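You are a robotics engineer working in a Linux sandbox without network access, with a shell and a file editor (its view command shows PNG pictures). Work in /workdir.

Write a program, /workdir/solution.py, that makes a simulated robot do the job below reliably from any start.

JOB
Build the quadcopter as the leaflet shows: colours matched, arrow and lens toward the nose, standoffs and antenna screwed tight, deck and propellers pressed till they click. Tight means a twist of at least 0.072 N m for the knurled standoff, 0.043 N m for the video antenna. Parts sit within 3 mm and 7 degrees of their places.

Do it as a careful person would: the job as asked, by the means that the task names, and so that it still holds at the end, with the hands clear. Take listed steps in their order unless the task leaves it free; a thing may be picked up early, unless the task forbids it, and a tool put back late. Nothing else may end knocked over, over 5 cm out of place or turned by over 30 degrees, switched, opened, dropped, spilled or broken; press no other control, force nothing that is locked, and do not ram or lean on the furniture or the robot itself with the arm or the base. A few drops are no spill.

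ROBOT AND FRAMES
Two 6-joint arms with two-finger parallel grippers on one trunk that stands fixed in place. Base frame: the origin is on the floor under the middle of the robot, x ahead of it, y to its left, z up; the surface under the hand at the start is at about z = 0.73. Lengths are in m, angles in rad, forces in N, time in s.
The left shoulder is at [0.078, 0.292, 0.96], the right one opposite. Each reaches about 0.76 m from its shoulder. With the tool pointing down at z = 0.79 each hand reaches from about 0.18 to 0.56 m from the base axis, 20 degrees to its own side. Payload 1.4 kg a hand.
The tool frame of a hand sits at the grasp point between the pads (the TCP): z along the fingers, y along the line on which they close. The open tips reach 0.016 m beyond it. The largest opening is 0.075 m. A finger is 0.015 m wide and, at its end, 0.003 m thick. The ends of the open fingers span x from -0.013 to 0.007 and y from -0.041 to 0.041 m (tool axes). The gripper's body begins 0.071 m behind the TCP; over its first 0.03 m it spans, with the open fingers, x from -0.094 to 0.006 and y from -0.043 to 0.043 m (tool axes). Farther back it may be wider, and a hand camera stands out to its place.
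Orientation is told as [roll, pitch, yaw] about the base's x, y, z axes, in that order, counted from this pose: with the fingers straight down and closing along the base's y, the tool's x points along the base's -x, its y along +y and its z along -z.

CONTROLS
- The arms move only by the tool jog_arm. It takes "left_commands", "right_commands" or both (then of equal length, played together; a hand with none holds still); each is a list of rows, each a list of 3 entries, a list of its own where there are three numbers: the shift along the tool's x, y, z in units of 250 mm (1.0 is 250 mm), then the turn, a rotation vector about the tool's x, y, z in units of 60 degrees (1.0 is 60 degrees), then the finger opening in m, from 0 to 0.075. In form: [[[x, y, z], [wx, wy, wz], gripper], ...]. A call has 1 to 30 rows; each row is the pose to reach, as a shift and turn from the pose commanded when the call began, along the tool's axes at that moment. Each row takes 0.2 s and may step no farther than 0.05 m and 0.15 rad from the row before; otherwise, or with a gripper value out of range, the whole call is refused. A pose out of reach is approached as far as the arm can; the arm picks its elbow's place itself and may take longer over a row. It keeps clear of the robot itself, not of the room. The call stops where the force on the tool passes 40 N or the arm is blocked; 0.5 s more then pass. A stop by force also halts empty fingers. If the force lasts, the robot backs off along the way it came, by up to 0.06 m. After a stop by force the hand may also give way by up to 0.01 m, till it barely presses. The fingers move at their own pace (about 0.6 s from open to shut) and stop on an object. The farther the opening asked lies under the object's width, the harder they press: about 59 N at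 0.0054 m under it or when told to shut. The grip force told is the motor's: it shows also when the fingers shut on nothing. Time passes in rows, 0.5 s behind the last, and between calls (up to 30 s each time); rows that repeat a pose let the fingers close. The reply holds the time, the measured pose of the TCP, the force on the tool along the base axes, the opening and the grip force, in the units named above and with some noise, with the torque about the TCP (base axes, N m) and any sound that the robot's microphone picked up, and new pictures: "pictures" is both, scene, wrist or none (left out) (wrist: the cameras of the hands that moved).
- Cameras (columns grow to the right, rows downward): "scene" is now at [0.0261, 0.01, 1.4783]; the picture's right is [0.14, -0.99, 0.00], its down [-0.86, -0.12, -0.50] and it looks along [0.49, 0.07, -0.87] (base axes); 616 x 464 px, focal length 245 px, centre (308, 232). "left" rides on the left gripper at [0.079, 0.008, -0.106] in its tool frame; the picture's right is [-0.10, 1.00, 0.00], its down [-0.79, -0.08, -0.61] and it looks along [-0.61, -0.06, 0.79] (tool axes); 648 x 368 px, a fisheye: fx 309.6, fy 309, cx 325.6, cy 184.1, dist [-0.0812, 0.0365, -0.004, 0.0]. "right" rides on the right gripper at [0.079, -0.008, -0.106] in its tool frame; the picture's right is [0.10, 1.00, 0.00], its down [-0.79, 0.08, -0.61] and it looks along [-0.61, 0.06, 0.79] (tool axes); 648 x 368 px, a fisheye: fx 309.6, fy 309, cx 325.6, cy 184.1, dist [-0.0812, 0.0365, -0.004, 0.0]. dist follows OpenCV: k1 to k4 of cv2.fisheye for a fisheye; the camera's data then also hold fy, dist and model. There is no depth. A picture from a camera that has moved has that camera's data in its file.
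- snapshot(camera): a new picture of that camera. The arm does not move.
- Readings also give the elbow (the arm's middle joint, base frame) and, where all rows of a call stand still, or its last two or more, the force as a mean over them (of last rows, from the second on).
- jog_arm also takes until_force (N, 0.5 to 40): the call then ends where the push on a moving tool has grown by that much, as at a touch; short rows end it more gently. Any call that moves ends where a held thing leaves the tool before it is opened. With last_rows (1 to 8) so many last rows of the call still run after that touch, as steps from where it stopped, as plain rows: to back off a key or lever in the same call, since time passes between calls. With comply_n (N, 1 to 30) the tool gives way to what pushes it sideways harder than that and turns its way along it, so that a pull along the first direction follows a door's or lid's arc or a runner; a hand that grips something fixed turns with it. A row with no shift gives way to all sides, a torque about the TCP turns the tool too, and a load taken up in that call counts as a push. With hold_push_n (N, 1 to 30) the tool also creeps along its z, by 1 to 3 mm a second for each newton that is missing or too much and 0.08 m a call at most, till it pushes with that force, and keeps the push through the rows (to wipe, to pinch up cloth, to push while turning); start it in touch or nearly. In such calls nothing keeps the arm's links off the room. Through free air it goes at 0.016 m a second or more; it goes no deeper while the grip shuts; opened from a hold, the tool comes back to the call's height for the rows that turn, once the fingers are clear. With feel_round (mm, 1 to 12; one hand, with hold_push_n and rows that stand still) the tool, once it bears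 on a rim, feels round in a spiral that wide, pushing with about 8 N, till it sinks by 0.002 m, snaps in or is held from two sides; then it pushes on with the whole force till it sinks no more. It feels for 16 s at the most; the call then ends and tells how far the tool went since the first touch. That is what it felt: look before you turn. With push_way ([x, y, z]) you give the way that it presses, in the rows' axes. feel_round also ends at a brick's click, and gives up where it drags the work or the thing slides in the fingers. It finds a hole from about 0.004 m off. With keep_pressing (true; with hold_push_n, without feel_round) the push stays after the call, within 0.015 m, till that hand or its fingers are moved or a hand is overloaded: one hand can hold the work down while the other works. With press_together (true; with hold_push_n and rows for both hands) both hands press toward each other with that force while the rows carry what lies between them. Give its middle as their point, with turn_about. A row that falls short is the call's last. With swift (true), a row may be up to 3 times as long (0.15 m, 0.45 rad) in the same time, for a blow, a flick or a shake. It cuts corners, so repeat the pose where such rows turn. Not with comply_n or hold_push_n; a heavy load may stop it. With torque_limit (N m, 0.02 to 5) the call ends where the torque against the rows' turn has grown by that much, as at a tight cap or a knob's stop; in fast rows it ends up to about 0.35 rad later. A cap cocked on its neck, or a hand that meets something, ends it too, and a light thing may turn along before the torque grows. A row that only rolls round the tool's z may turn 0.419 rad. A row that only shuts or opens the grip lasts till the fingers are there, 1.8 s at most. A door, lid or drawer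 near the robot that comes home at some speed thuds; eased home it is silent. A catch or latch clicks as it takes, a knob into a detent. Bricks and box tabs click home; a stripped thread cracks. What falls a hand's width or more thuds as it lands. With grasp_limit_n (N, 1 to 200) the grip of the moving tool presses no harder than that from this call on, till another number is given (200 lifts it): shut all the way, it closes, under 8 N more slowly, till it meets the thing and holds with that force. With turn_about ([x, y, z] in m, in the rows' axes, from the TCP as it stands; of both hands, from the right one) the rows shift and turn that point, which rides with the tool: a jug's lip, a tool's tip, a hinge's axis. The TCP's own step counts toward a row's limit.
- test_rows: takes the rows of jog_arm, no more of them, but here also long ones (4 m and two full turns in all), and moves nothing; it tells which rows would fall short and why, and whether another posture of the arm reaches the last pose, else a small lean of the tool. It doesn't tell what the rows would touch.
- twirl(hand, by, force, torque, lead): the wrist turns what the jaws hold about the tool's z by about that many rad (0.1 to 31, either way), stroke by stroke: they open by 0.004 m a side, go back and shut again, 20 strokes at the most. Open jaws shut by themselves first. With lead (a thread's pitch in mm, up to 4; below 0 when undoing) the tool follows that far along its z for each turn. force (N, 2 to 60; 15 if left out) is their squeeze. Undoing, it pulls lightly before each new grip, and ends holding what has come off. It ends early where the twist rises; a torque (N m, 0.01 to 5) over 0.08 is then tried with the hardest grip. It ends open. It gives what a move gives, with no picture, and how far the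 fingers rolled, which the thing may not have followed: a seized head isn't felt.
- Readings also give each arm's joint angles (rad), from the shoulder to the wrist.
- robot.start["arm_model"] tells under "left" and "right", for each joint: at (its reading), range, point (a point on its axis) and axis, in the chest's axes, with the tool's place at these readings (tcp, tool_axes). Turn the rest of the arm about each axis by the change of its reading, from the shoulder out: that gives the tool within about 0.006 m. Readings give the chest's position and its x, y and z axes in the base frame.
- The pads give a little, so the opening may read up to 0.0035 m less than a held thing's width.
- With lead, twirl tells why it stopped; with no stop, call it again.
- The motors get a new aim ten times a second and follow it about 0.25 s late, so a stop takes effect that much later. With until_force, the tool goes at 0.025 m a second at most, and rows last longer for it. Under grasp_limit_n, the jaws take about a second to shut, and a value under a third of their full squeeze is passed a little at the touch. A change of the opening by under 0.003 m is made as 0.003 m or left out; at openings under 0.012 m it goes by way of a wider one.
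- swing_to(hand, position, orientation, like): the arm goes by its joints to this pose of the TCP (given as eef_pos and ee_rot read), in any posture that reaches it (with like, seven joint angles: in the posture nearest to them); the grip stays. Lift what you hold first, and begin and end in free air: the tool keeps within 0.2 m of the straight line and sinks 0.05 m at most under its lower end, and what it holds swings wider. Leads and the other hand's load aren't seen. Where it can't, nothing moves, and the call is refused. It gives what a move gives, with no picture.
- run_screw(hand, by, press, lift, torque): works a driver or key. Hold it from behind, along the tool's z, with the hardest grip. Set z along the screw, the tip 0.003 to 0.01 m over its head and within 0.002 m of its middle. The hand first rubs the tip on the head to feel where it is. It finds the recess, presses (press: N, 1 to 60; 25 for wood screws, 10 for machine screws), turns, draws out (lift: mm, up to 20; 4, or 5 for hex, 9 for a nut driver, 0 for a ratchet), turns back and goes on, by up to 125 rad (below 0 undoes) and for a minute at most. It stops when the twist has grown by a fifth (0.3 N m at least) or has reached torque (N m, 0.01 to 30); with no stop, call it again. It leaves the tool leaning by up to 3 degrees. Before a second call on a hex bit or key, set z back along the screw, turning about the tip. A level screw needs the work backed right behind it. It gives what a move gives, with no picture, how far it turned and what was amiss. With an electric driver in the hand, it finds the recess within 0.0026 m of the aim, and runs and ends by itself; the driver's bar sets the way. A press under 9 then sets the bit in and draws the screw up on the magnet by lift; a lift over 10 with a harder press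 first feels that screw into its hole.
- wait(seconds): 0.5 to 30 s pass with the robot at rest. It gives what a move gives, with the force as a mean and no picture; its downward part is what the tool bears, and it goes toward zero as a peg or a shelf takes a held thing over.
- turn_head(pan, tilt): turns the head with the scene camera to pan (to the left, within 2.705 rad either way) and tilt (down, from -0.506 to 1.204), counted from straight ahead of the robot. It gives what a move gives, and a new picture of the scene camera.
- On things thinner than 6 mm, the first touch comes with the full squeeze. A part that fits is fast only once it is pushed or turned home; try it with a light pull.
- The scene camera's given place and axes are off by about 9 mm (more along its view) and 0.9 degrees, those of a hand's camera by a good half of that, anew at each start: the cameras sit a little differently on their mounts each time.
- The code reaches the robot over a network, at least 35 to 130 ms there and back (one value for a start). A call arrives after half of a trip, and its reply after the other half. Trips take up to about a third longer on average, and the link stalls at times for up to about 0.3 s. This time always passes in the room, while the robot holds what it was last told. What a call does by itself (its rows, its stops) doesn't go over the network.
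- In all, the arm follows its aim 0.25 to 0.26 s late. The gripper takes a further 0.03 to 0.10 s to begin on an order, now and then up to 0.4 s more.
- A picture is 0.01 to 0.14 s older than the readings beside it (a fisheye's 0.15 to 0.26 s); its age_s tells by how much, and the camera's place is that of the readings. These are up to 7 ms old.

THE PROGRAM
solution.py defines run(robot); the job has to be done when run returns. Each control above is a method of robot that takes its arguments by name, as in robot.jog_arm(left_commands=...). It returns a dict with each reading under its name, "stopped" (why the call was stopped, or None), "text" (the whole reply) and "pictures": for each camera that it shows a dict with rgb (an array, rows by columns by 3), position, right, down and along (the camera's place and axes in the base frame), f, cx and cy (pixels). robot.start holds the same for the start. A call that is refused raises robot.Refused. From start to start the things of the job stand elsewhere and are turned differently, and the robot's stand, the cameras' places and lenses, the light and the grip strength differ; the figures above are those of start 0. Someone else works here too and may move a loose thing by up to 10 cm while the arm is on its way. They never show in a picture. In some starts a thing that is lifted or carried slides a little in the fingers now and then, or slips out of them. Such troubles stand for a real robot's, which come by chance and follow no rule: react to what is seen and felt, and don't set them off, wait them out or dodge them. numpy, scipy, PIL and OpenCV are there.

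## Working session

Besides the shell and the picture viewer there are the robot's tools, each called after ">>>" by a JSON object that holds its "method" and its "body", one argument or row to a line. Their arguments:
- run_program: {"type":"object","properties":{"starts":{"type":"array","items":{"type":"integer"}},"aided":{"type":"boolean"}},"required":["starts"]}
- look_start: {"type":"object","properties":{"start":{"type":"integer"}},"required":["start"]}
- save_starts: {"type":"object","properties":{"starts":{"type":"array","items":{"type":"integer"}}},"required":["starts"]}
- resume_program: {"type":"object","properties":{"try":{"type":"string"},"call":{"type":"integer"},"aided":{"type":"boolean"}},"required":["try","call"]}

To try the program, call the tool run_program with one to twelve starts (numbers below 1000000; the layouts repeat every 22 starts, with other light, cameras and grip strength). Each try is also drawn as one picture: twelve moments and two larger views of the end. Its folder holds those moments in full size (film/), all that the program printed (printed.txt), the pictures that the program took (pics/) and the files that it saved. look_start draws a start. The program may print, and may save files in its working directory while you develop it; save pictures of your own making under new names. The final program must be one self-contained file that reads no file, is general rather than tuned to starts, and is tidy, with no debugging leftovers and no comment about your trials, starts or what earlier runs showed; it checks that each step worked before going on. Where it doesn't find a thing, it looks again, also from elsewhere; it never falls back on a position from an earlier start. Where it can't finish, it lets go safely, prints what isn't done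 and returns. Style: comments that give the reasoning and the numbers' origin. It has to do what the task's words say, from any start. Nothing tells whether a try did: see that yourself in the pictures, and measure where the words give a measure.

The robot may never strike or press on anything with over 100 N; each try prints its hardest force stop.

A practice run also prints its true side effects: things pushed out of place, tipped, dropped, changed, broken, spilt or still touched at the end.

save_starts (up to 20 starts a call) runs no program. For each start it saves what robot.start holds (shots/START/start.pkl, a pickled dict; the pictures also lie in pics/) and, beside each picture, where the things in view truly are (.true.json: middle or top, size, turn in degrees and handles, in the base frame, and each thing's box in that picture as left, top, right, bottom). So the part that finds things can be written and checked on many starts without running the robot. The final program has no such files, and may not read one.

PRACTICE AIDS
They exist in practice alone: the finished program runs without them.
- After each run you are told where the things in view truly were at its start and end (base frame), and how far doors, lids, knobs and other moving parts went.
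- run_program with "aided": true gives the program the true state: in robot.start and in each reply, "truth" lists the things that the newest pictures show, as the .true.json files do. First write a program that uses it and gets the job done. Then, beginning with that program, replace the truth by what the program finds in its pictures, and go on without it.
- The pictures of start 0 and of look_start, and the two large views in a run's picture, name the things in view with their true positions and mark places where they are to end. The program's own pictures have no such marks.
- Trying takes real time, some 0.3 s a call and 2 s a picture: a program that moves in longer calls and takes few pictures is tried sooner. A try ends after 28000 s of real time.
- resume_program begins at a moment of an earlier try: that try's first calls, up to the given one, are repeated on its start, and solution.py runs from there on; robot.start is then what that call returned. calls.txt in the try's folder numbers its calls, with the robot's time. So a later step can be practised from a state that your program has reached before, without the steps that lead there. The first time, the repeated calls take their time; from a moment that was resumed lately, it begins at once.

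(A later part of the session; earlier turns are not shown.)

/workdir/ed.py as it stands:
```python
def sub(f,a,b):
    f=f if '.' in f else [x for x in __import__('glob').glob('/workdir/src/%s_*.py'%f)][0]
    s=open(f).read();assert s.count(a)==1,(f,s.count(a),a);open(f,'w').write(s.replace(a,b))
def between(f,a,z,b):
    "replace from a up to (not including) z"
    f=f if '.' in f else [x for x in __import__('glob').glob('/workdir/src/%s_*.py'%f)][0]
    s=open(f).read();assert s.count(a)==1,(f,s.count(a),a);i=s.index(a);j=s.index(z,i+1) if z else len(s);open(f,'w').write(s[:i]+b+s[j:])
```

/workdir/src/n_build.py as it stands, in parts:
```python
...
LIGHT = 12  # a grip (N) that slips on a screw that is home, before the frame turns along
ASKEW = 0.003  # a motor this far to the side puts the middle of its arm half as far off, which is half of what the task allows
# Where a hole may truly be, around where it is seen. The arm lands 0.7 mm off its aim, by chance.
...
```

```bash
cd /workdir && cat > e1.py <<'EOF'
from ed import *
sub('n','''ASKEW = 0.003  # a motor this far to the side puts the middle of its arm half as far off, which is half of what the task allows''','''ASKEW = 0.0035  # a motor this far to the side of its place puts the middle of its arm 2 mm off''')
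EOF
./py e1.py && printf 'Builder=Dev\nASKEW=0.0015\n' > ex.py && ./mk && time ./py mock.py 48
```

```text
48 cpu 84 robot 1408 631 117 frame:l7/6> l0/2 site [0.44 0.16] 160 | arm:l34/8 | arm:l0/3 | arm:l0/3 | arm:l38/5 | plate:l22/6 | stand:r45/16> l0/3 L3.7 | stand:r0/20> r37/12> l0/3 L3.7 | stand:r38/37> l37/13> l0/3 L3.7 | stand:r23/6> rake90 r38/29> l37/14> l0/3 L3.7 | board:l8/4 | contr:r8/8> l7/3 | recei:l15/2 | camer:r15/2 | anten:l0/3 L3.7 | deck:r30/3 | batte:r52/7 | prope:l7/4 | prope:l7/4 | prope:l7/3 | prope:l52/18> l15/4
real	1m24.802s
user	1m22.254s
sys	0m2.520s
```

>>> {"method": "run_program", "body": {
  "starts": [120,121,124,130,131]
}}

```text
start 120: the program ran to its end; ended at 2146 s after 1090 calls; force stops 0; side effects: none; picture: runs/025_start120/film.png
truly, at the start (base frame, m): quadcopter frame middle [0.426, 0.084, 0.745], turned -115.0 degrees; red motor arm middle [0.336, 0.406, 0.748], turned 7.0 degrees; blue motor arm middle [0.618, 0.306, 0.748], turned 80.0 degrees; red motor arm middle [0.59, 0.111, 0.748], turned -68.0 degrees; blue motor arm middle [0.53, 0.425, 0.748], turned 1.0 degrees; arm clamp plate middle [0.566, -0.139, 0.743], turned -175.0 degrees; green power board middle [0.32, -0.21, 0.734], turned 4.0 degrees; flight controller middle [0.55, -0.408, 0.736], turned -156.0 degrees; nose camera middle [0.274, -0.005, 0.741], turned -158.0 degrees; radio receiver middle [0.308, -0.273, 0.739], turned 25.0 degrees; small flight battery middle [0.593, -0.24, 0.743], turned -128.0 degrees; red propeller middle [0.487, 0.225, 0.739], turned -162.0 degrees; blue propeller middle [0.334, 0.481, 0.739], turned -11.0 degrees; red propeller middle [0.472, 0.496, 0.739], turned 148.0 degrees;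 blue propeller middle [0.578, 0.532, 0.739], turned -73.0 degrees; knurled standoff middle [0.463, -0.23, 0.736], turned 88.0 degrees
truly, at the end (base frame, m): quadcopter frame middle [0.404, 0.12, 0.746], turned -112.0 degrees; red motor arm middle [0.377, 0.187, 0.754], turned 115.0 degrees; blue motor arm middle [0.478, 0.149, 0.754], turned 24.0 degrees; red motor arm middle [0.439, 0.048, 0.754], turned -66.0 degrees; blue motor arm middle [0.339, 0.087, 0.754], turned -156.0 degrees; arm clamp plate middle [0.408, 0.118, 0.764], turned -111.0 degrees; green power board middle [0.409, 0.118, 0.758], turned 68.0 degrees; flight controller middle [0.409, 0.118, 0.769], turned -111.0 degrees; nose camera middle [0.47, 0.094, 0.757], turned -112.0 degrees; radio receiver middle [0.358, 0.138, 0.755], turned -112.0 degrees; small flight battery middle [0.408, 0.118, 0.801], turned -112.0 degrees; red propeller middle [0.355, 0.233, 0.779], turned 116.0 degrees; blue propeller middle [0.292, 0.066, 0.779], turned 24.0 degrees; red propeller middle [0.46, 0.002, 0.779], turned 114.0 degrees; blue propeller middle [0.524, 0.17, 0.779], turned -155.0 degrees; knurled standoff middle [0.377, 0.105, 0.772], turned -6.0 degrees
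113 the blue arm doesn't sit right | 289 the standoff isn't where it was | 710 the receiver isn't where it was | 1043 the blue propeller doesn't go on | The quadcopter is built.

start 121: the program ran to its end; ended at 2005 s after 1020 calls; force stops 0; side effects: none; picture: runs/025_start121/film.png
truly, at the start (base frame, m): quadcopter frame middle [0.411, 0.151, 0.745], turned 172.0 degrees; red motor arm middle [0.568, 0.132, 0.748], turned 44.0 degrees; blue motor arm middle [0.279, 0.223, 0.748], turned -22.0 degrees; red motor arm middle [0.283, 0.102, 0.748], turned -53.0 degrees; blue motor arm middle [0.431, 0.447, 0.748], turned -115.0 degrees; arm clamp plate middle [0.288, -0.115, 0.743], turned 164.0 degrees; green power board middle [0.372, -0.403, 0.734], turned 53.0 degrees; flight controller middle [0.295, -0.227, 0.736], turned 95.0 degrees; nose camera middle [0.405, -0.034, 0.741], turned 180.0 degrees; radio receiver middle [0.321, -0.039, 0.739], turned -65.0 degrees; small flight battery middle [0.404, 0.017, 0.743], turned -90.0 degrees; red propeller middle [0.282, 0.402, 0.739], turned -42.0 degrees; blue propeller middle [0.264, 0.502, 0.739], turned -174.0 degrees; red propeller middle [0.43, 0.541, 0.739], turned 7.0 degrees; blue propeller middle [0.62, 0.479, 0.739], turned -25.0 degrees; knurled standoff middle [0.29, -0.353, 0.736], turned -37.0 degrees
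truly, at the end (base frame, m): quadcopter frame middle [0.412, 0.149, 0.746], turned 173.0 degrees; red motor arm middle [0.472, 0.191, 0.754], turned 38.0 degrees; blue motor arm middle [0.458, 0.084, 0.754], turned -52.0 degrees; red motor arm middle [0.351, 0.098, 0.754], turned -143.0 degrees; blue motor arm middle [0.365, 0.205, 0.754], turned 128.0 degrees; arm clamp plate middle [0.412, 0.144, 0.764], turned 83.0 degrees; green power board middle [0.412, 0.144, 0.758], turned 173.0 degrees; flight controller middle [0.412, 0.144, 0.769], turned 173.0 degrees; nose camera middle [0.404, 0.078, 0.757], turned 173.0 degrees; radio receiver middle [0.419, 0.198, 0.755], turned -7.0 degrees; small flight battery middle [0.412, 0.145, 0.801], turned -7.0 degrees; red propeller middle [0.311, 0.067, 0.779], turned 38.0 degrees; blue propeller middle [0.334, 0.245, 0.779], turned 128.0 degrees; red propeller middle [0.511, 0.222, 0.779], turned 38.0 degrees; blue propeller middle [0.489, 0.044, 0.779], turned -53.0 degrees; knurled standoff middle [0.391, 0.171, 0.772], turned 178.0 degrees
185 the fingers missed the standoff | The quadcopter is built.

start 124: the program ran to its end; ended at 2122 s after 1083 calls; force stops 0; side effects: none; picture: runs/025_start124/film.png
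truly, at the start (base frame, m): quadcopter frame middle [0.492, 0.032, 0.745], turned -95.0 degrees; red motor arm middle [0.327, 0.328, 0.748], turned 158.0 degrees; blue motor arm middle [0.465, 0.306, 0.754], turned 89.0 degrees; red motor arm middle [0.331, 0.095, 0.748], turned 96.0 degrees; blue motor arm middle [0.559, 0.164, 0.748], turned -159.0 degrees; arm clamp plate middle [0.281, -0.083, 0.743], turned 13.0 degrees; green power board middle [0.543, -0.261, 0.734], turned 66.0 degrees; flight controller middle [0.33, -0.436, 0.736], turned -18.0 degrees; nose camera middle [0.419, -0.055, 0.741], turned 69.0 degrees; radio receiver middle [0.431, -0.273, 0.739], turned 3.0 degrees; small flight battery middle [0.333, -0.27, 0.743], turned 56.0 degrees; red propeller middle [0.37, 0.498, 0.739], turned 1.0 degrees; blue propeller middle [0.627, 0.315, 0.739], turned -6.0 degrees; red propeller middle [0.636, 0.399, 0.739], turned -18.0 degrees; blue propeller middle [0.439, 0.454, 0.739], turned 173.0 degrees; knurled standoff middle [0.437, -0.436, 0.736], turned 104.0 degrees
truly, at the end (base frame, m): quadcopter frame middle [0.4, 0.115, 0.746], turned 179.0 degrees; red motor arm middle [0.346, 0.056, 0.754], turned -135.0 degrees; blue motor arm middle [0.454, 0.056, 0.754], turned -45.0 degrees; red motor arm middle [0.454, 0.164, 0.754], turned 46.0 degrees; blue motor arm middle [0.345, 0.163, 0.754], turned 137.0 degrees; arm clamp plate middle [0.401, 0.11, 0.764], turned 0.0 degrees; green power board middle [0.401, 0.11, 0.758], turned 0.0 degrees; flight controller middle [0.4, 0.11, 0.769], turned 180.0 degrees; nose camera middle [0.399, 0.043, 0.757], turned 178.0 degrees; radio receiver middle [0.401, 0.164, 0.755], turned -1.0 degrees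; small flight battery middle [0.401, 0.11, 0.801], turned 179.0 degrees; red propeller middle [0.489, 0.201, 0.779], turned 46.0 degrees; blue propeller middle [0.49, 0.02, 0.779], turned -41.0 degrees; red propeller middle [0.31, 0.02, 0.779], turned 45.0 degrees; blue propeller middle [0.308, 0.197, 0.779], turned 137.0 degrees; knurled standoff middle [0.424, 0.086, 0.772], turned -43.0 degrees
678 the frame isn't where it was | The quadcopter is built.

start 130: the program ran to its end; ended at 2180 s after 1114 calls; force stops 0; side effects: none; picture: runs/025_start130/film.png
truly, at the start (base frame, m): quadcopter frame middle [0.338, 0.072, 0.745], turned 86.0 degrees; red motor arm middle [0.322, 0.36, 0.754], turned 94.0 degrees; blue motor arm middle [0.479, 0.078, 0.748], turned 112.0 degrees; red motor arm middle [0.382, 0.364, 0.754], turned 94.0 degrees; blue motor arm middle [0.523, 0.211, 0.748], turned -150.0 degrees; arm clamp plate middle [0.437, -0.042, 0.754], turned 150.0 degrees; green power board middle [0.442, -0.213, 0.734], turned -123.0 degrees; flight controller middle [0.265, -0.043, 0.736], turned -119.0 degrees; nose camera middle [0.575, -0.223, 0.741], turned 26.0 degrees; radio receiver middle [0.547, 0.103, 0.739], turned 3.0 degrees; small flight battery middle [0.416, -0.301, 0.743], turned 104.0 degrees; red propeller middle [0.33, 0.5, 0.739], turned 2.0 degrees; blue propeller middle [0.369, 0.21, 0.739], turned -10.0 degrees; red propeller middle [0.236, 0.268, 0.739], turned -85.0 degrees; blue propeller middle [0.536, 0.474, 0.739], turned -1.0 degrees; knurled standoff middle [0.284, -0.313, 0.736], turned 116.0 degrees
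truly, at the end (base frame, m): quadcopter frame middle [0.443, -0.237, 0.746], turned 0.0 degrees; red motor arm middle [0.388, -0.286, 0.754], turned -136.0 degrees; blue motor arm middle [0.39, -0.179, 0.754], turned 135.0 degrees; red motor arm middle [0.498, -0.179, 0.754], turned 45.0 degrees; blue motor arm middle [0.497, -0.287, 0.754], turned -45.0 degrees; arm clamp plate middle [0.443, -0.232, 0.764], turned 0.0 degrees; green power board middle [0.443, -0.232, 0.758], turned 0.0 degrees; flight controller middle [0.443, -0.232, 0.769], turned 0.0 degrees; nose camera middle [0.443, -0.166, 0.757], turned 0.0 degrees; radio receiver middle [0.444, -0.287, 0.755], turned -1.0 degrees; small flight battery middle [0.443, -0.233, 0.801], turned 0.0 degrees; red propeller middle [0.352, -0.321, 0.779], turned 43.0 degrees; blue propeller middle [0.354, -0.143, 0.779], turned -48.0 degrees; red propeller middle [0.533, -0.143, 0.779], turned -135.0 degrees; blue propeller middle [0.533, -0.322, 0.779], turned 135.0 degrees; knurled standoff middle [0.419, -0.208, 0.772], turned 141.0 degrees
The quadcopter is built.

start 131: the program ran to its end; ended at 2556 s after 1425 calls; force stops 0; side effects: none; picture: runs/025_start131/film.png
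truly, at the start (base frame, m): quadcopter frame middle [0.493, 0.077, 0.745], turned -108.0 degrees; red motor arm middle [0.514, 0.177, 0.748], turned 169.0 degrees; blue motor arm middle [0.632, 0.205, 0.748], turned -94.0 degrees; red motor arm middle [0.311, 0.321, 0.748], turned 100.0 degrees; blue motor arm middle [0.322, 0.15, 0.748], turned -169.0 degrees; arm clamp plate middle [0.355, 0.015, 0.743], turned -168.0 degrees; green power board middle [0.548, -0.216, 0.734], turned -50.0 degrees; flight controller middle [0.389, -0.235, 0.736], turned 174.0 degrees; nose camera middle [0.283, -0.264, 0.741], turned -113.0 degrees; radio receiver middle [0.637, 0.079, 0.739], turned 155.0 degrees; small flight battery middle [0.419, -0.404, 0.743], turned 106.0 degrees; red propeller middle [0.414, 0.464, 0.739], turned -28.0 degrees; blue propeller middle [0.448, 0.56, 0.739], turned -4.0 degrees; red propeller middle [0.657, 0.397, 0.739], turned 115.0 degrees; blue propeller middle [0.549, 0.472, 0.739], turned -144.0 degrees; knurled standoff middle [0.441, -0.272, 0.736], turned 161.0 degrees
truly, at the end (base frame, m): quadcopter frame middle [0.404, 0.112, 0.746], turned -131.0 degrees; red motor arm middle [0.4, 0.186, 0.754], turned 96.0 degrees; blue motor arm middle [0.484, 0.115, 0.754], turned 4.0 degrees; red motor arm middle [0.415, 0.033, 0.754], turned -84.0 degrees; blue motor arm middle [0.332, 0.103, 0.754], turned -176.0 degrees; arm clamp plate middle [0.408, 0.109, 0.764], turned 140.0 degrees; green power board middle [0.407, 0.109, 0.758], turned 50.0 degrees; flight controller middle [0.407, 0.109, 0.769], turned -130.0 degrees; nose camera middle [0.458, 0.066, 0.757], turned -131.0 degrees; radio receiver middle [0.366, 0.145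, 0.755], turned -130.0 degrees; small flight battery middle [0.408, 0.109, 0.801], turned 50.0 degrees; red propeller middle [0.394, 0.236, 0.779], turned 97.0 degrees; blue propeller middle [0.535, 0.118, 0.779], turned 3.0 degrees; red propeller middle [0.42, -0.017, 0.779], turned 97.0 degrees; blue propeller middle [0.281, 0.099, 0.779], turned -175.0 degrees; knurled standoff middle [0.405, 0.143, 0.772], turned 177.0 degrees
139 a finger met something at the blue arm | 149 a finger met something at the blue arm | 163 the frame isn't where it was | 526 the standoff isn't where it was | 719 the fingers missed the power board | 823 the flight controller doesn't go on | 1083 the frame isn't where it was | 1251 a pose is out of reach | 1351 the blue propeller doesn't go on | The quadcopter is built.
```

```bash
cd /workdir && for s in 120 121 124 130 131; do echo == $s; grep -E "swing|square_arms|check_arms|TROUBLE|CRASH|SOUND|STOP" runs/025_start$s/log.txt | grep -v "twist\|torque" | cut -c1-110 | awk '{ if ($3=="swing") printf "%s%s(%s) ", substr($4,1,1), $6, $7; else printf "\n%s ", $0 }'; echo; done
```

```text
== 120

113 170 TROUBLE the blue arm doesn't sit right 
289 514 TROUBLE the standoff isn't where it was 
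710 1432 TROUBLE the receiver isn't where it was 
844 1719   SOUND snap 
873 1767 STEP square_arms cpu 119 r3.3(1) r1.3(1) b2.8(2) b2.5(2) 
909 1849 STEP check_arms cpu 126 r2.8(1) r0.8(1) b3.1(2) b1.7(2) 
934 1909   SOUND snap 
955 1942   SOUND snap 
980 1983   SOUND snap 
1043 2063 TROUBLE the blue propeller doesn't go on 
1078 2114   SOUND snap 
== 121

185 292 TROUBLE the fingers missed the standoff 
887 1727   SOUND snap 
913 1775 STEP square_arms cpu 113 r0.2(1) r0.3(2) b-0.8(2) b0.5(3) 
920 1799 STEP check_arms cpu 116 r0.2(1) r0.8(2) b-0.7(2) b0.6(3) 
946 1865   SOUND snap 
968 1901   SOUND snap 
986 1932   SOUND snap 
1006 1966   SOUND snap 
== 124

678 1325 TROUBLE the frame isn't where it was 
860 1699   SOUND snap 
884 1742 STEP square_arms cpu 120 r2.9(2) r1.1(1) b4.4(2) b1.0(2) 
913 1823 STEP check_arms cpu 125 r2.9(2) r1.5(1) b3.9(2) b1.3(2) 
964 1919   SOUND snap 
982 1952   SOUND snap 
1030 2016   SOUND snap 
1031 2018   SOUND pop 
1045 2041   SOUND snap 
1069 2081   SOUND snap 
== 130

867 1720   SOUND snap 
892 1760 STEP square_arms cpu 121 r0.0(2) r-1.6(2) b-0.1(2) b-0.2(2) 
911 1816 STEP check_arms cpu 125 r0.1(2) r-1.6(2) b0.0(2) b-0.2(2) 
938 1882   SOUND snap 
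977 1947   SOUND snap 
1054 2059   SOUND snap 
1100 2140   SOUND snap 
== 131

139 220 TROUBLE a finger met something at the blue arm 
149 234 TROUBLE a finger met something at the blue arm 
163 256 TROUBLE the frame isn't where it was 
526 950 TROUBLE the standoff isn't where it was 
719 1378 TROUBLE the fingers missed the power board 
823 1533 TROUBLE the flight controller doesn't go on 
1057 1941   SOUND snap 
1083 1984 TROUBLE the frame isn't where it was 
1130 2090 STEP square_arms cpu 164 r1.1(2) r3.8(3) b-0.3(2) b-0.4(2) 
1147 2135 STEP check_arms cpu 169 r1.4(2) r3.7(3) b-0.3(2) b0.0(2) 
1180 2209   SOUND snap 
1218 2261   SOUND snap 
1251 2306 TROUBLE a pose is out of reach 
1277 2349   SOUND snap 
1351 2439 TROUBLE the blue propeller doesn't go on 
1410 2515   SOUND snap 
```

View /workdir/runs/025_start131/film.png

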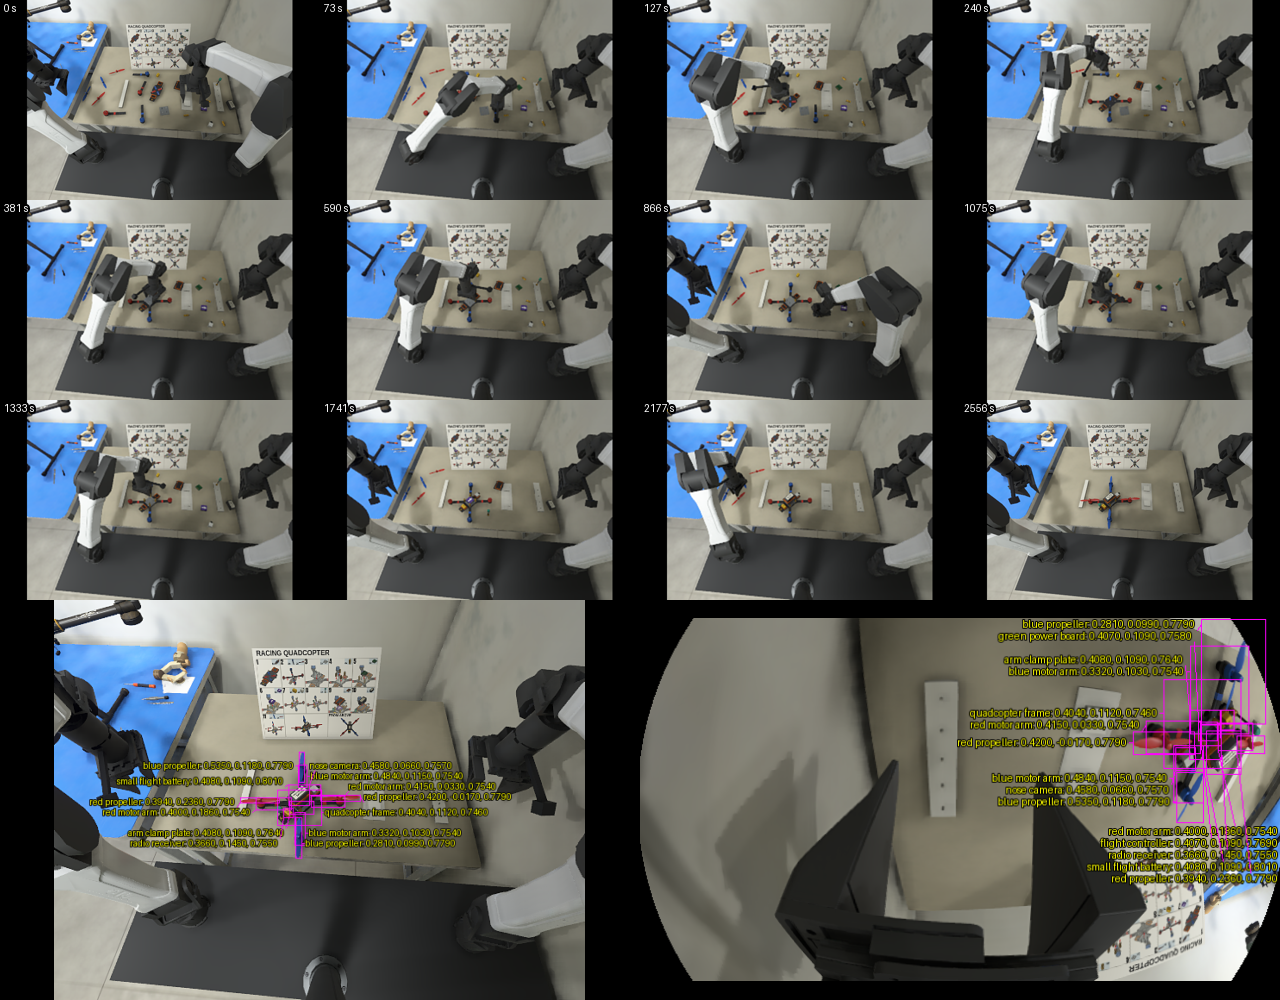

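```bash
cd /workdir && (./py armplay.py all 025_120 025_131 > v/o1.txt 2>&1 & ./py armplay.py all 025_124 025_130 025_121 > v/o2.txt 2>&1; wait); cut -c1-130 v/o1.txt v/o2.txt | grep -E "plate|standoff|board|square|blue arm"
```

```text
025_120 95 blue arm            -0.1 mm -0.1 deg (2) |                       |                       |                      
025_120 113 blue arm             0.3 mm  0.4 deg (3) |                       |  -0.1 mm -0.1 deg (2) |                      
025_120 131 blue arm            -0.1 mm  0.1 deg (2) |                       |   0.0 mm -0.1 deg (2) |                      
025_120 150 clamp plate          0.3 mm  0.3 deg (1) |                       |                       |  -0.4 mm -0.4 deg (4)
025_120 189 standoff             0.4 mm  0.5 deg (3) |   0.6 mm  0.6 deg (6) |   0.2 mm  0.2 deg (8) |   0.4 mm  0.5 deg (5)
025_120 289 standoff             1.0 mm  1.2 deg (5) |   0.7 mm  1.0 deg (2) |                       |   0.6 mm  0.8 deg (10)
025_120 413 standoff             1.5 mm  1.8 deg (5) |                       |   1.8 mm  2.1 deg (2) |                      
025_120 517 standoff             0.7 mm  0.9 deg (3) |   1.2 mm  1.5 deg (9) |   1.6 mm  2.0 deg (1) |   0.8 mm  1.1 deg (10)
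025_120 627 power board          1.1 mm  1.4 deg (2) |   1.2 mm  1.4 deg (2) |                       |   1.5 mm  1.6 deg (1)
025_120 873 square_arms          0.9 mm  1.1 deg (1) |   1.3 mm  1.6 deg (3) |   1.7 mm  2.1 deg (1) |   1.3 mm  1.6 deg (1)
025_131 111 blue arm             0.5 mm  0.6 deg (2) |                       |   0.3 mm  0.3 deg (3) |                      
025_131 139 blue arm            -0.0 mm -0.0 deg (1) |                       |                       |                      
025_131 163 blue arm             0.2 mm  0.3 deg (2) |                       |   0.5 mm  0.6 deg (6) |  -0.4 mm -0.5 deg (2)
025_131 212 clamp plate          0.5 mm  0.5 deg (1) |                       |   0.3 mm  0.4 deg (1) |  -0.2 mm -0.3 deg (4)
025_131 236 standoff             0.3 mm  0.4 deg (3) |  -0.9 mm -1.2 deg (9) |   0.4 mm  0.4 deg (1) |  -0.7 mm -0.8 deg (8)
025_131 331 standoff             1.8 mm  2.2 deg (3) |  -0.2 mm -0.4 deg (10) |   1.1 mm  1.3 deg (4) |  -0.4 mm -0.3 deg (12)
025_131 455 standoff             1.4 mm  1.7 deg (9) |  -0.4 mm -0.4 deg (5) |   1.0 mm  1.2 deg (6) |  -0.9 mm -1.1 deg (3)
025_131 526 standoff             1.8 mm  2.1 deg (2) |   0.0 mm  0.0 deg (7) |   1.1 mm  1.4 deg (2) |  -0.2 mm -0.1 deg (7)
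025_131 588 standoff             1.6 mm  1.9 deg (7) |   0.1 mm -0.0 deg (10) |   1.2 mm  1.4 deg (2) |  -0.4 mm -0.4 deg (6)
025_131 719 power board                              |   0.1 mm  0.1 deg (2) |                       |  -0.4 mm -0.3 deg (2)
025_131 1130 square_arms          0.7 mm  0.9 deg (2) |  -0.4 mm -0.5 deg (2) |   2.1 mm  2.5 deg (4) |  -0.2 mm -0.3 deg (2)
025_124 109 blue arm            -0.2 mm -0.2 deg (2) |                       |  -0.5 mm -0.5 deg (2) |                      
025_124 133 blue arm             0.1 mm  0.1 deg (3) |                       |  -0.2 mm -0.1 deg (3) |                      
025_124 163 clamp plate                              |                       |                       |   0.5 mm  0.4 deg (2)
025_124 180 standoff            -0.6 mm -0.7 deg (2) |   0.7 mm  0.6 deg (8) |  -0.4 mm -0.5 deg (5) |  -0.0 mm -0.0 deg (11)
025_124 289 standoff             0.6 mm  0.7 deg (6) |   1.0 mm  1.1 deg (6) |   0.9 mm  1.1 deg (10) |   1.6 mm  2.0 deg (6)
025_124 415 standoff             0.4 mm  0.6 deg (3) |   0.9 mm  1.0 deg (9) |   1.2 mm  1.4 deg (2) |   1.5 mm  1.8 deg (8)
025_124 508 standoff             0.8 mm  0.9 deg (5) |   0.9 mm  1.0 deg (6) |   1.2 mm  1.5 deg (4) |   1.8 mm  2.2 deg (7)
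025_124 624 power board                              |   0.7 mm  0.9 deg (4) |   1.4 mm  1.7 deg (4) |   1.6 mm  2.0 deg (4)
025_124 884 square_arms          0.7 mm  0.8 deg (1) |   0.6 mm  0.7 deg (2) |   1.4 mm  1.7 deg (4) |   2.4 mm  2.9 deg (3)
025_130 189 blue arm            -0.7 mm -0.7 deg (2) |                       |   0.2 mm  0.2 deg (2) |                      
025_130 207 blue arm            -0.4 mm -0.4 deg (2) |                       |   0.2 mm  0.0 deg (2) |                      
025_130 250 clamp plate         -0.9 mm -0.9 deg (1) |                       |                       |                      
025_130 270 standoff            -0.3 mm -0.5 deg (6) |  -0.6 mm -0.6 deg (2) |  -0.2 mm -0.2 deg (5) |   0.4 mm  0.5 deg (3)
025_130 379 standoff            -0.4 mm -0.5 deg (7) |  -0.1 mm -0.2 deg (5) |  -1.3 mm -1.5 deg (7) |   0.2 mm  0.3 deg (1)
025_130 484 standoff            -0.0 mm -0.1 deg (6) |  -0.3 mm -0.3 deg (2) |  -1.1 mm -1.3 deg (5) |   0.2 mm  0.2 deg (2)
025_130 592 standoff             0.1 mm  0.1 deg (7) |                       |  -1.0 mm -1.1 deg (7) |                      
025_130 687 power board         -0.5 mm -0.5 deg (2) |                       |  -0.6 mm -0.7 deg (4) |  -0.0 mm -0.0 deg (3)
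025_130 892 square_arms         -0.2 mm -0.2 deg (2) |  -0.1 mm -0.1 deg (2) |  -0.8 mm -1.0 deg (3) |   0.0 mm  0.0 deg (3)
025_121 119 blue arm            -0.4 mm -0.4 deg (2) |                       |  -0.2 mm  0.0 deg (3) |                      
025_121 139 blue arm            -0.3 mm -0.3 deg (2) |                       |  -0.4 mm -0.4 deg (2) |                      
025_121 156 clamp plate                              |                       |                       |  -0.1 mm -0.1 deg (2)
025_121 185 standoff            -0.5 mm -0.6 deg (10) |  -0.1 mm -0.2 deg (13) |  -0.2 mm -0.2 deg (6) |  -0.3 mm -0.3 deg (6)
025_121 301 standoff            -0.5 mm -0.6 deg (1) |  -0.2 mm -0.2 deg (9) |                       |  -0.5 mm -0.6 deg (8)
025_121 419 standoff                                 |  -0.4 mm -0.5 deg (4) |   0.2 mm  0.2 deg (3) |  -0.4 mm -0.4 deg (7)
025_121 538 standoff            -0.2 mm -0.2 deg (5) |   0.0 mm  0.0 deg (2) |   0.2 mm  0.2 deg (9) |  -0.4 mm -0.5 deg (3)
025_121 635 power board         -0.4 mm -0.5 deg (2) |  -0.6 mm -0.7 deg (3) |   1.1 mm  1.3 deg (1) |  -0.1 mm -0.1 deg (2)
025_121 913 square_arms         -0.2 mm -0.3 deg (1) |  -0.6 mm -0.7 deg (2) |   0.1 mm  0.1 deg (2) |   0.3 mm  0.3 deg (3)
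```

```bash
cd /workdir && ./lq 025_124 884 920 150; sed -n '/^884 /,/^920 /p' runs/025_start124/log.txt | grep -E "fit (frame|.*arm)" | cut -c1-120 | head -50; cat lq
```

```text
884 fit deck q0.61 n328 [-0.0 -0.9 0.1][0.0 0.0 0.0]
884 frame at [410.0 111.3 730.2] 179.6
884 fit battery q0.77 n186 [-2.5 0.6 -0.7][0.4 -2.8 0.2]
884 sits True [-0.4 1.3 0.4][2.8 -0.3 -0.3]
884 fit battery q0.77 n184 [0.1 0.4 0.1][0.3 -0.1 -0.0]
884 STEP square_arms cpu 120
894 fit frame q0.71 n923 [-0.2 0.1 -0.0][-0.2 0.0 0.1]
894 fit frame q0.70 n724 [0.0 -1.3 -0.0][0.2 0.0 -0.0]
894 fit frame q0.61 n774 [0.5 1.2 -0.0][-0.1 0.2 0.0]
894 fit red arm q0.76 n158 [0.1 -1.4 -0.0][0.6 -0.1 -1.7]
894 fit red arm q0.68 n128 [-0.2 0.4 -0.1][-0.1 -0.0 0.0]
894 swing red arm 2.9 2
897 fit red arm q0.67 n255 [-1.2 -0.1 0.1][-0.0 -0.3 -0.1]
899 descended 1 [1.0 -0.2 0.4] F [0.8 -0.7 0.5]
903 fit red arm q0.76 n191 [0.5 0.1 -0.1][-0.2 0.0 -0.6]
903 swing red arm 1.1 1
903 fit blue arm q0.83 n164 [-0.7 -1.1 -0.2][0.7 0.0 -2.7]
903 fit blue arm q0.80 n136 [-0.0 0.3 0.1][-0.0 0.0 0.1]
903 fit blue arm q0.85 n108 [0.1 0.0 -0.0][0.1 -0.0 0.1]
903 swing blue arm 4.4 2
907 fit blue arm q0.76 n210 [-1.3 0.7 -0.8][-0.0 -0.1 -0.0]
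909 descended 1 [1.0 0.9 -0.2] F [0.2 -0.8 0.1]
913 fit blue arm q0.76 n139 [0.1 0.9 -0.2][0.0 0.1 -0.7]
913 fit blue arm q0.81 n114 [0.5 0.5 0.2][-0.1 0.1 0.1]
913 swing blue arm 1.0 2
913 STEP check_arms cpu 125
894 1776     fit frame q0.71 n923  [-0.2 0.1 -0.0][-0.2 0.0 0.1]
894 1776     fit frame q0.70 n724  [0.0 -1.3 -0.0][0.2 0.0 -0.0]
894 1776     fit frame q0.61 n774  [0.5 1.2 -0.0][-0.1 0.2 0.0]
894 1776     fit red arm q0.76 n158  [0.1 -1.4 -0.0][0.6 -0.1 -1.7]
894 1776     fit red arm q0.68 n128  [-0.2 0.4 -0.1][-0.1 -0.0 0.0]
897 1791     fit red arm q0.67 n255  [-1.2 -0.1 0.1][-0.0 -0.3 -0.1]
903 1800     fit red arm q0.76 n191  [0.5 0.1 -0.1][-0.2 0.0 -0.6]
903 1800     fit blue arm q0.83 n164  [-0.7 -1.1 -0.2][0.7 0.0 -2.7]
903 1800     fit blue arm q0.80 n136  [-0.0 0.3 0.1][-0.0 0.0 0.1]
903 1800     fit blue arm q0.85 n108  [0.1 0.0 -0.0][0.1 -0.0 0.1]
907 1814     fit blue arm q0.76 n210  [-1.3 0.7 -0.8][-0.0 -0.1 -0.0]
913 1823     fit blue arm q0.76 n139  [0.1 0.9 -0.2][0.0 0.1 -0.7]
913 1823     fit blue arm q0.81 n114  [0.5 0.5 0.2][-0.1 0.1 0.1]
922 1854     fit frame q0.70 n915  [-0.8 1.4 -0.2][-0.3 -0.1 0.0]
922 1854     fit frame q0.71 n729  [0.0 -0.9 -0.0][0.1 0.0 0.0]
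922 1854     fit frame q0.59 n776  [0.6 1.0 0.0][-0.1 0.2 0.1]
922 1854     fit red arm q0.72 n136  [0.2 -1.2 -0.0][0.5 -0.1 -1.5]
922 1854     fit red arm q0.70 n127  [-0.6 1.1 -0.2][-0.2 -0.1 -0.2]
922 1854     fit red arm q0.77 n181  [-0.6 1.2 0.0][-0.4 -0.1 -0.9]
922 1854     fit blue arm q0.82 n163  [-0.8 -1.0 -0.2][0.6 0.0 -2.5]
922 1854     fit blue arm q0.81 n135  [0.1 0.3 0.1][-0.1 0.0 0.2]
922 1854     fit blue arm q0.86 n105  [-0.6 0.6 -0.1][-0.0 -0.1 0.1]
922 1854     fit blue arm q0.77 n139  [0.3 1.0 -0.2][-0.1 0.1 -0.4]
922 1854     fit blue arm q0.80 n114  [-0.3 0.8 -0.0][-0.2 -0.1 -0.4]
932 1878     fit red arm q0.77 n153  [-0.2 0.1 -0.2][0.1 -0.0 0.3]
939 1886     fit red arm q0.73 n116  [-0.2 -0.1 -0.3][0.0 -0.0 0.1]
949 1899     fit red arm q0.71 n125  [-0.0 -0.1 -0.1][0.0 -0.0 0.0]
959 1910     fit red arm q0.76 n123  [0.0 0.1 0.0][-0.0 0.1 0.0]
977 1944     fit red arm q0.82 n151  [0.5 -0.4 0.0][0.2 0.0 0.1]
1000 1980     fit blue arm q0.82 n176  [0.4 -0.9 0.1][0.2 0.1 0.1]
1008 1989     fit blue arm q0.81 n192 SHIFT [-0.7 -1.2 0.4][0.1 0.0 0.1]
1018 2000     fit blue arm q0.85 n162  [-0.3 0.7 -0.1][-0.1 0.0 0.1]
1036 2023     fit blue arm q0.75 n124  [0.4 -0.3 -0.1][0.1 0.1 0.0]
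1061 2070     fit blue arm q0.77 n160  [-1.1 -1.3 -0.8][0.3 -0.1 -0.2]
1081 2112     fit frame q0.70 n916  [0.3 -1.1 -0.1][0.1 0.1 0.1]
1081 2112     fit frame q0.65 n660  [0.8 -0.9 0.1][-0.0 0.1 -0.0]
1081 2112     fit frame q0.58 n743  [-0.3 1.8 0.1][-0.2 -0.1 0.1]
#!/bin/bash
# lq run from to : log without fits
awk -v a=$2 -v b=$3 '$1>=a && $1<=b' runs/${1/_/_start}/log.txt | grep -vE "fit fingers|^[^0-9]| look (left|right)" | cut -d' ' -f1,3- | sed -E 's/  */ /g; s/ lead [0-9.]*//' | cut -c1-${4:-140}
```

```bash
cd /workdir && for r in 023_start125 024_start125; do echo $r; cat runs/$r/printed.txt | head -20; done; ./lq 025_124 180 295 130 | head -120
```

```text
023_start125
before 177.9 [379.4 8.0] 5.1 3.8 3.3 5.3 
squared 178.0 [379.2 8.3] 2.2 0.6 1.7 2.2 
Traceback (most recent call last):
  File "solution.py", line 2990, in run
    B.attempt(B.screw,t);report('tight')
    ~~~~~~~~~^^^^^^^^^^^
  File "solution.py", line 2956, in attempt
    s.keep('step '+label);s.say('STEP',label,'cpu %.0f'%time.process_time())
           ~~~~~~~^~~~~~
TypeError: can only concatenate str (not "Thing") to str
024_start125
before 177.9 [379.4 8.0] 4.9 3.7 3.2 5.3 
squared 178.0 [379.2 8.1] 2.9 -0.0 2.8 0.6 
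tight 178.4 [380.0 7.9] 3.6 0.1 2.3 0.7 
F [0.2 -0.2 -0.4]
pushed 0 178.4 [379.9 7.8] 4.0 0.1 2.2 0.7 
F [0.3 0.2 -0.5]
pushed 2 178.4 [379.9 7.9] 4.0 0.3 3.2 1.0 
180 fit frame q0.70 n468 [-0.9 -0.6 -0.5][0.1 -0.0 0.1]
180 frame at [409.0 111.0 730.2] -180.0
180 fit clamp plate q0.83 n265 [0.5 0.5 0.4][1.0 -1.1 -0.2]
180 sits True [0.8 0.5 -0.4][-1.1 0.9 0.2]
180 fit clamp plate q0.82 n262 [0.2 0.5 0.2][0.4 -0.2 -0.1]
180 STEP standoff cpu 38
180 plan standoff [373 -70 736] right lean 0 cost 20.2 to None [343 -143 736] pad [3.3 -3.3 16.7] w 12
185 fit standoff q0.77 n69 [0.1 0.6 -0.0][-0.0 -0.1 0.3]
187 descended 1 [-0.1 0.5 0.6] F [0.0 -0.4 0.1]
188 gripped, gap 10.7 of 12.0
192 fit standoff q0.68 n60 [0.2 -0.1 0.0][0.1 0.1 -0.2]
194 descended 1 [-0.5 0.4 3.0] F [-0.9 -0.7 3.3]
199 fit standoff q0.81 n69 [1.2 -0.3 0.1][-0.0 -0.0 -0.4]
199 plan standoff [328 -129 736] right lean 38 cost 13.5 to None [310 110 730] pad [3.3 -3.3 14.1] w 12
202 fit standoff q0.75 n53 [-0.0 1.0 0.0][-0.1 -0.0 0.1]
204 descended 1 [-0.0 -1.2 0.5] F [-0.9 0.1 1.0]
205 gripped, gap 10.7 of 12.0
209 fit standoff q0.41 n50 [0.0 0.0 0.0][0.0 0.0 0.0]
209 fit standoff q0.46 n42 [0.0 0.0 0.0][0.0 0.0 0.0]
209 fit standoff q0.42 n54 [0.0 0.0 0.0][0.0 0.0 0.0]
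209 fit standoff q0.49 n66 [0.0 0.0 0.0][0.0 0.0 0.0]
209 fit standoff q0.33 n53 [0.0 0.0 0.0][0.0 0.0 0.0]
209 fit standoff q0.36 n70 [0.0 0.0 0.0][0.0 0.0 0.0]
209 fit standoff q0.16 n56 [0.0 0.0 0.0][0.0 0.0 0.0]
209 fit standoff q0.34 n67 [0.0 0.0 0.0][0.0 0.0 0.0]
211 descended 1 [1.0 0.4 2.4] F [-0.5 0.3 3.1]
216 fit standoff q0.65 n74 [-0.1 -0.3 -0.1][-0.6 -0.2 -0.3]
216 plan standoff [312 110 748] left lean 0 cost 2.7 to 42 [433 135 754] pad [1.5 0.0 30.3] w 12
220 fit standoff q0.73 n60 [-0.3 1.0 -0.0][-0.0 -0.0 0.4]
222 descended 1 [0.2 -0.9 0.5] F [-0.4 -0.4 0.2]
223 gripped, gap 10.4 of 12.0
227 fit standoff q0.68 n66 [-0.0 0.5 -0.0][-1.2 -0.0 0.0]
227 fit frame q0.77 n741 [-0.4 0.3 0.2][0.0 -0.3 -0.1]
227 off seat [1.0 -0.1 29.7][0.7 0.7 -0.1]
229 at [0.4 0.0 2.8] F [-0.7 -0.8 -0.3]
230 at [0.5 -0.2 2.3] F [0.2 0.8 4.1]
230 lowered True
235 fit frame q0.77 n649 [1.0 -0.3 0.3][0.1 -0.1 -0.0]
235 frame at [408.9 111.0 730.2] -179.9
235 fit standoff q0.66 n59 [0.4 0.3 0.0][-0.1 -0.2 -0.3]
235 sits True [0.2 0.0 2.2][0.2 0.0 0.3]
235 fit standoff q0.65 n60 [0.2 -0.1 0.1][-0.1 -0.1 0.0]
237 fit frame q0.76 n633 [-0.6 0.2 -0.1][-0.2 -0.1 0.0]
237 frame at [408.9 111.0 730.2] -179.9
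240 pushed 4 F [3.3 -2.2 1.8] M [0.00 0.04 0.01] miss [-0.1 0.6 -0.8][-0.4 0.3 0.4] gap 11.1 turned 0.0
245 fit frame q0.72 n721 [-0.4 -0.1 0.1][-0.2 -0.1 -0.0]
245 frame at [409.1 111.2 730.2] -179.9
247 pushed 4 F [0.8 -0.8 3.1] M [-0.07 0.00 0.01] miss [0.6 0.4 -1.2][-0.2 -0.0 0.2] gap 11.1 turned 3.6
253 pushed 4 F [1.8 -1.8 2.4] M [0.00 0.04 0.03] miss [0.1 0.5 -0.8][-0.4 -0.2 0.3] gap 10.7 turned 7.3
258 fit frame q0.72 n721 [-0.5 -0.1 0.1][-0.2 -0.1 0.3]
258 frame at [409.5 111.6 730.2] 179.8
261 pushed 4 F [0.3 0.3 2.8] M [-0.05 -0.07 0.06] miss [-0.9 -1.0 -0.7][-0.4 0.3 0.1] gap 11.1 turned 10.9
266 pushed 4 F [0.4 -0.2 2.8] M [-0.04 -0.01 0.00] miss [-0.1 -0.2 -1.0][-0.1 -0.0 0.2] gap 11.1 turned 14.6
271 fit frame q0.70 n714 [-0.6 -0.2 0.1][-0.2 -0.0 0.5]
271 frame at [409.9 112.0 730.2] 179.3
273 pushed 4 F [2.1 -0.6 4.1] M [-0.07 -0.03 0.02] miss [0.1 0.1 -1.0][-0.4 -0.1 0.2] gap 10.7 turned 18.2
278 pushed 4 F [-0.2 -1.7 3.6] M [0.00 -0.04 0.06] miss [-0.2 0.2 -1.0][-0.5 0.2 0.6] gap 10.7 turned 21.9
283 fit frame q0.72 n709 [-0.6 -0.1 0.0][-0.2 0.1 0.1]
283 frame at [410.3 112.4 730.2] 179.2
285 leant 10 F [-1.0 0.3 11.8] moved [-0.3 0.7 -1.1]
286 STOP stopped in row 7 (left hand): the torque grew by the amount asked; the commanded pose is now the measured one
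286 pushed 10 F [0.2 -0.4 0.0] M [-0.06 -0.05 -0.03] miss [-0.2 -0.5 -0.5][-0.1 0.4 18.9] gap 10.4 turned 25.5
289 STEP standoff cpu 47
289 plan standoff [553 -87 736] right lean 8 cost 21.4 to None [417 -95 736] pad [3.3 -3.3 14.1] w 12
294 fit standoff q0.78 n64 [-0.3 -2.4 0.2][-0.0 -0.1 0.5]
```

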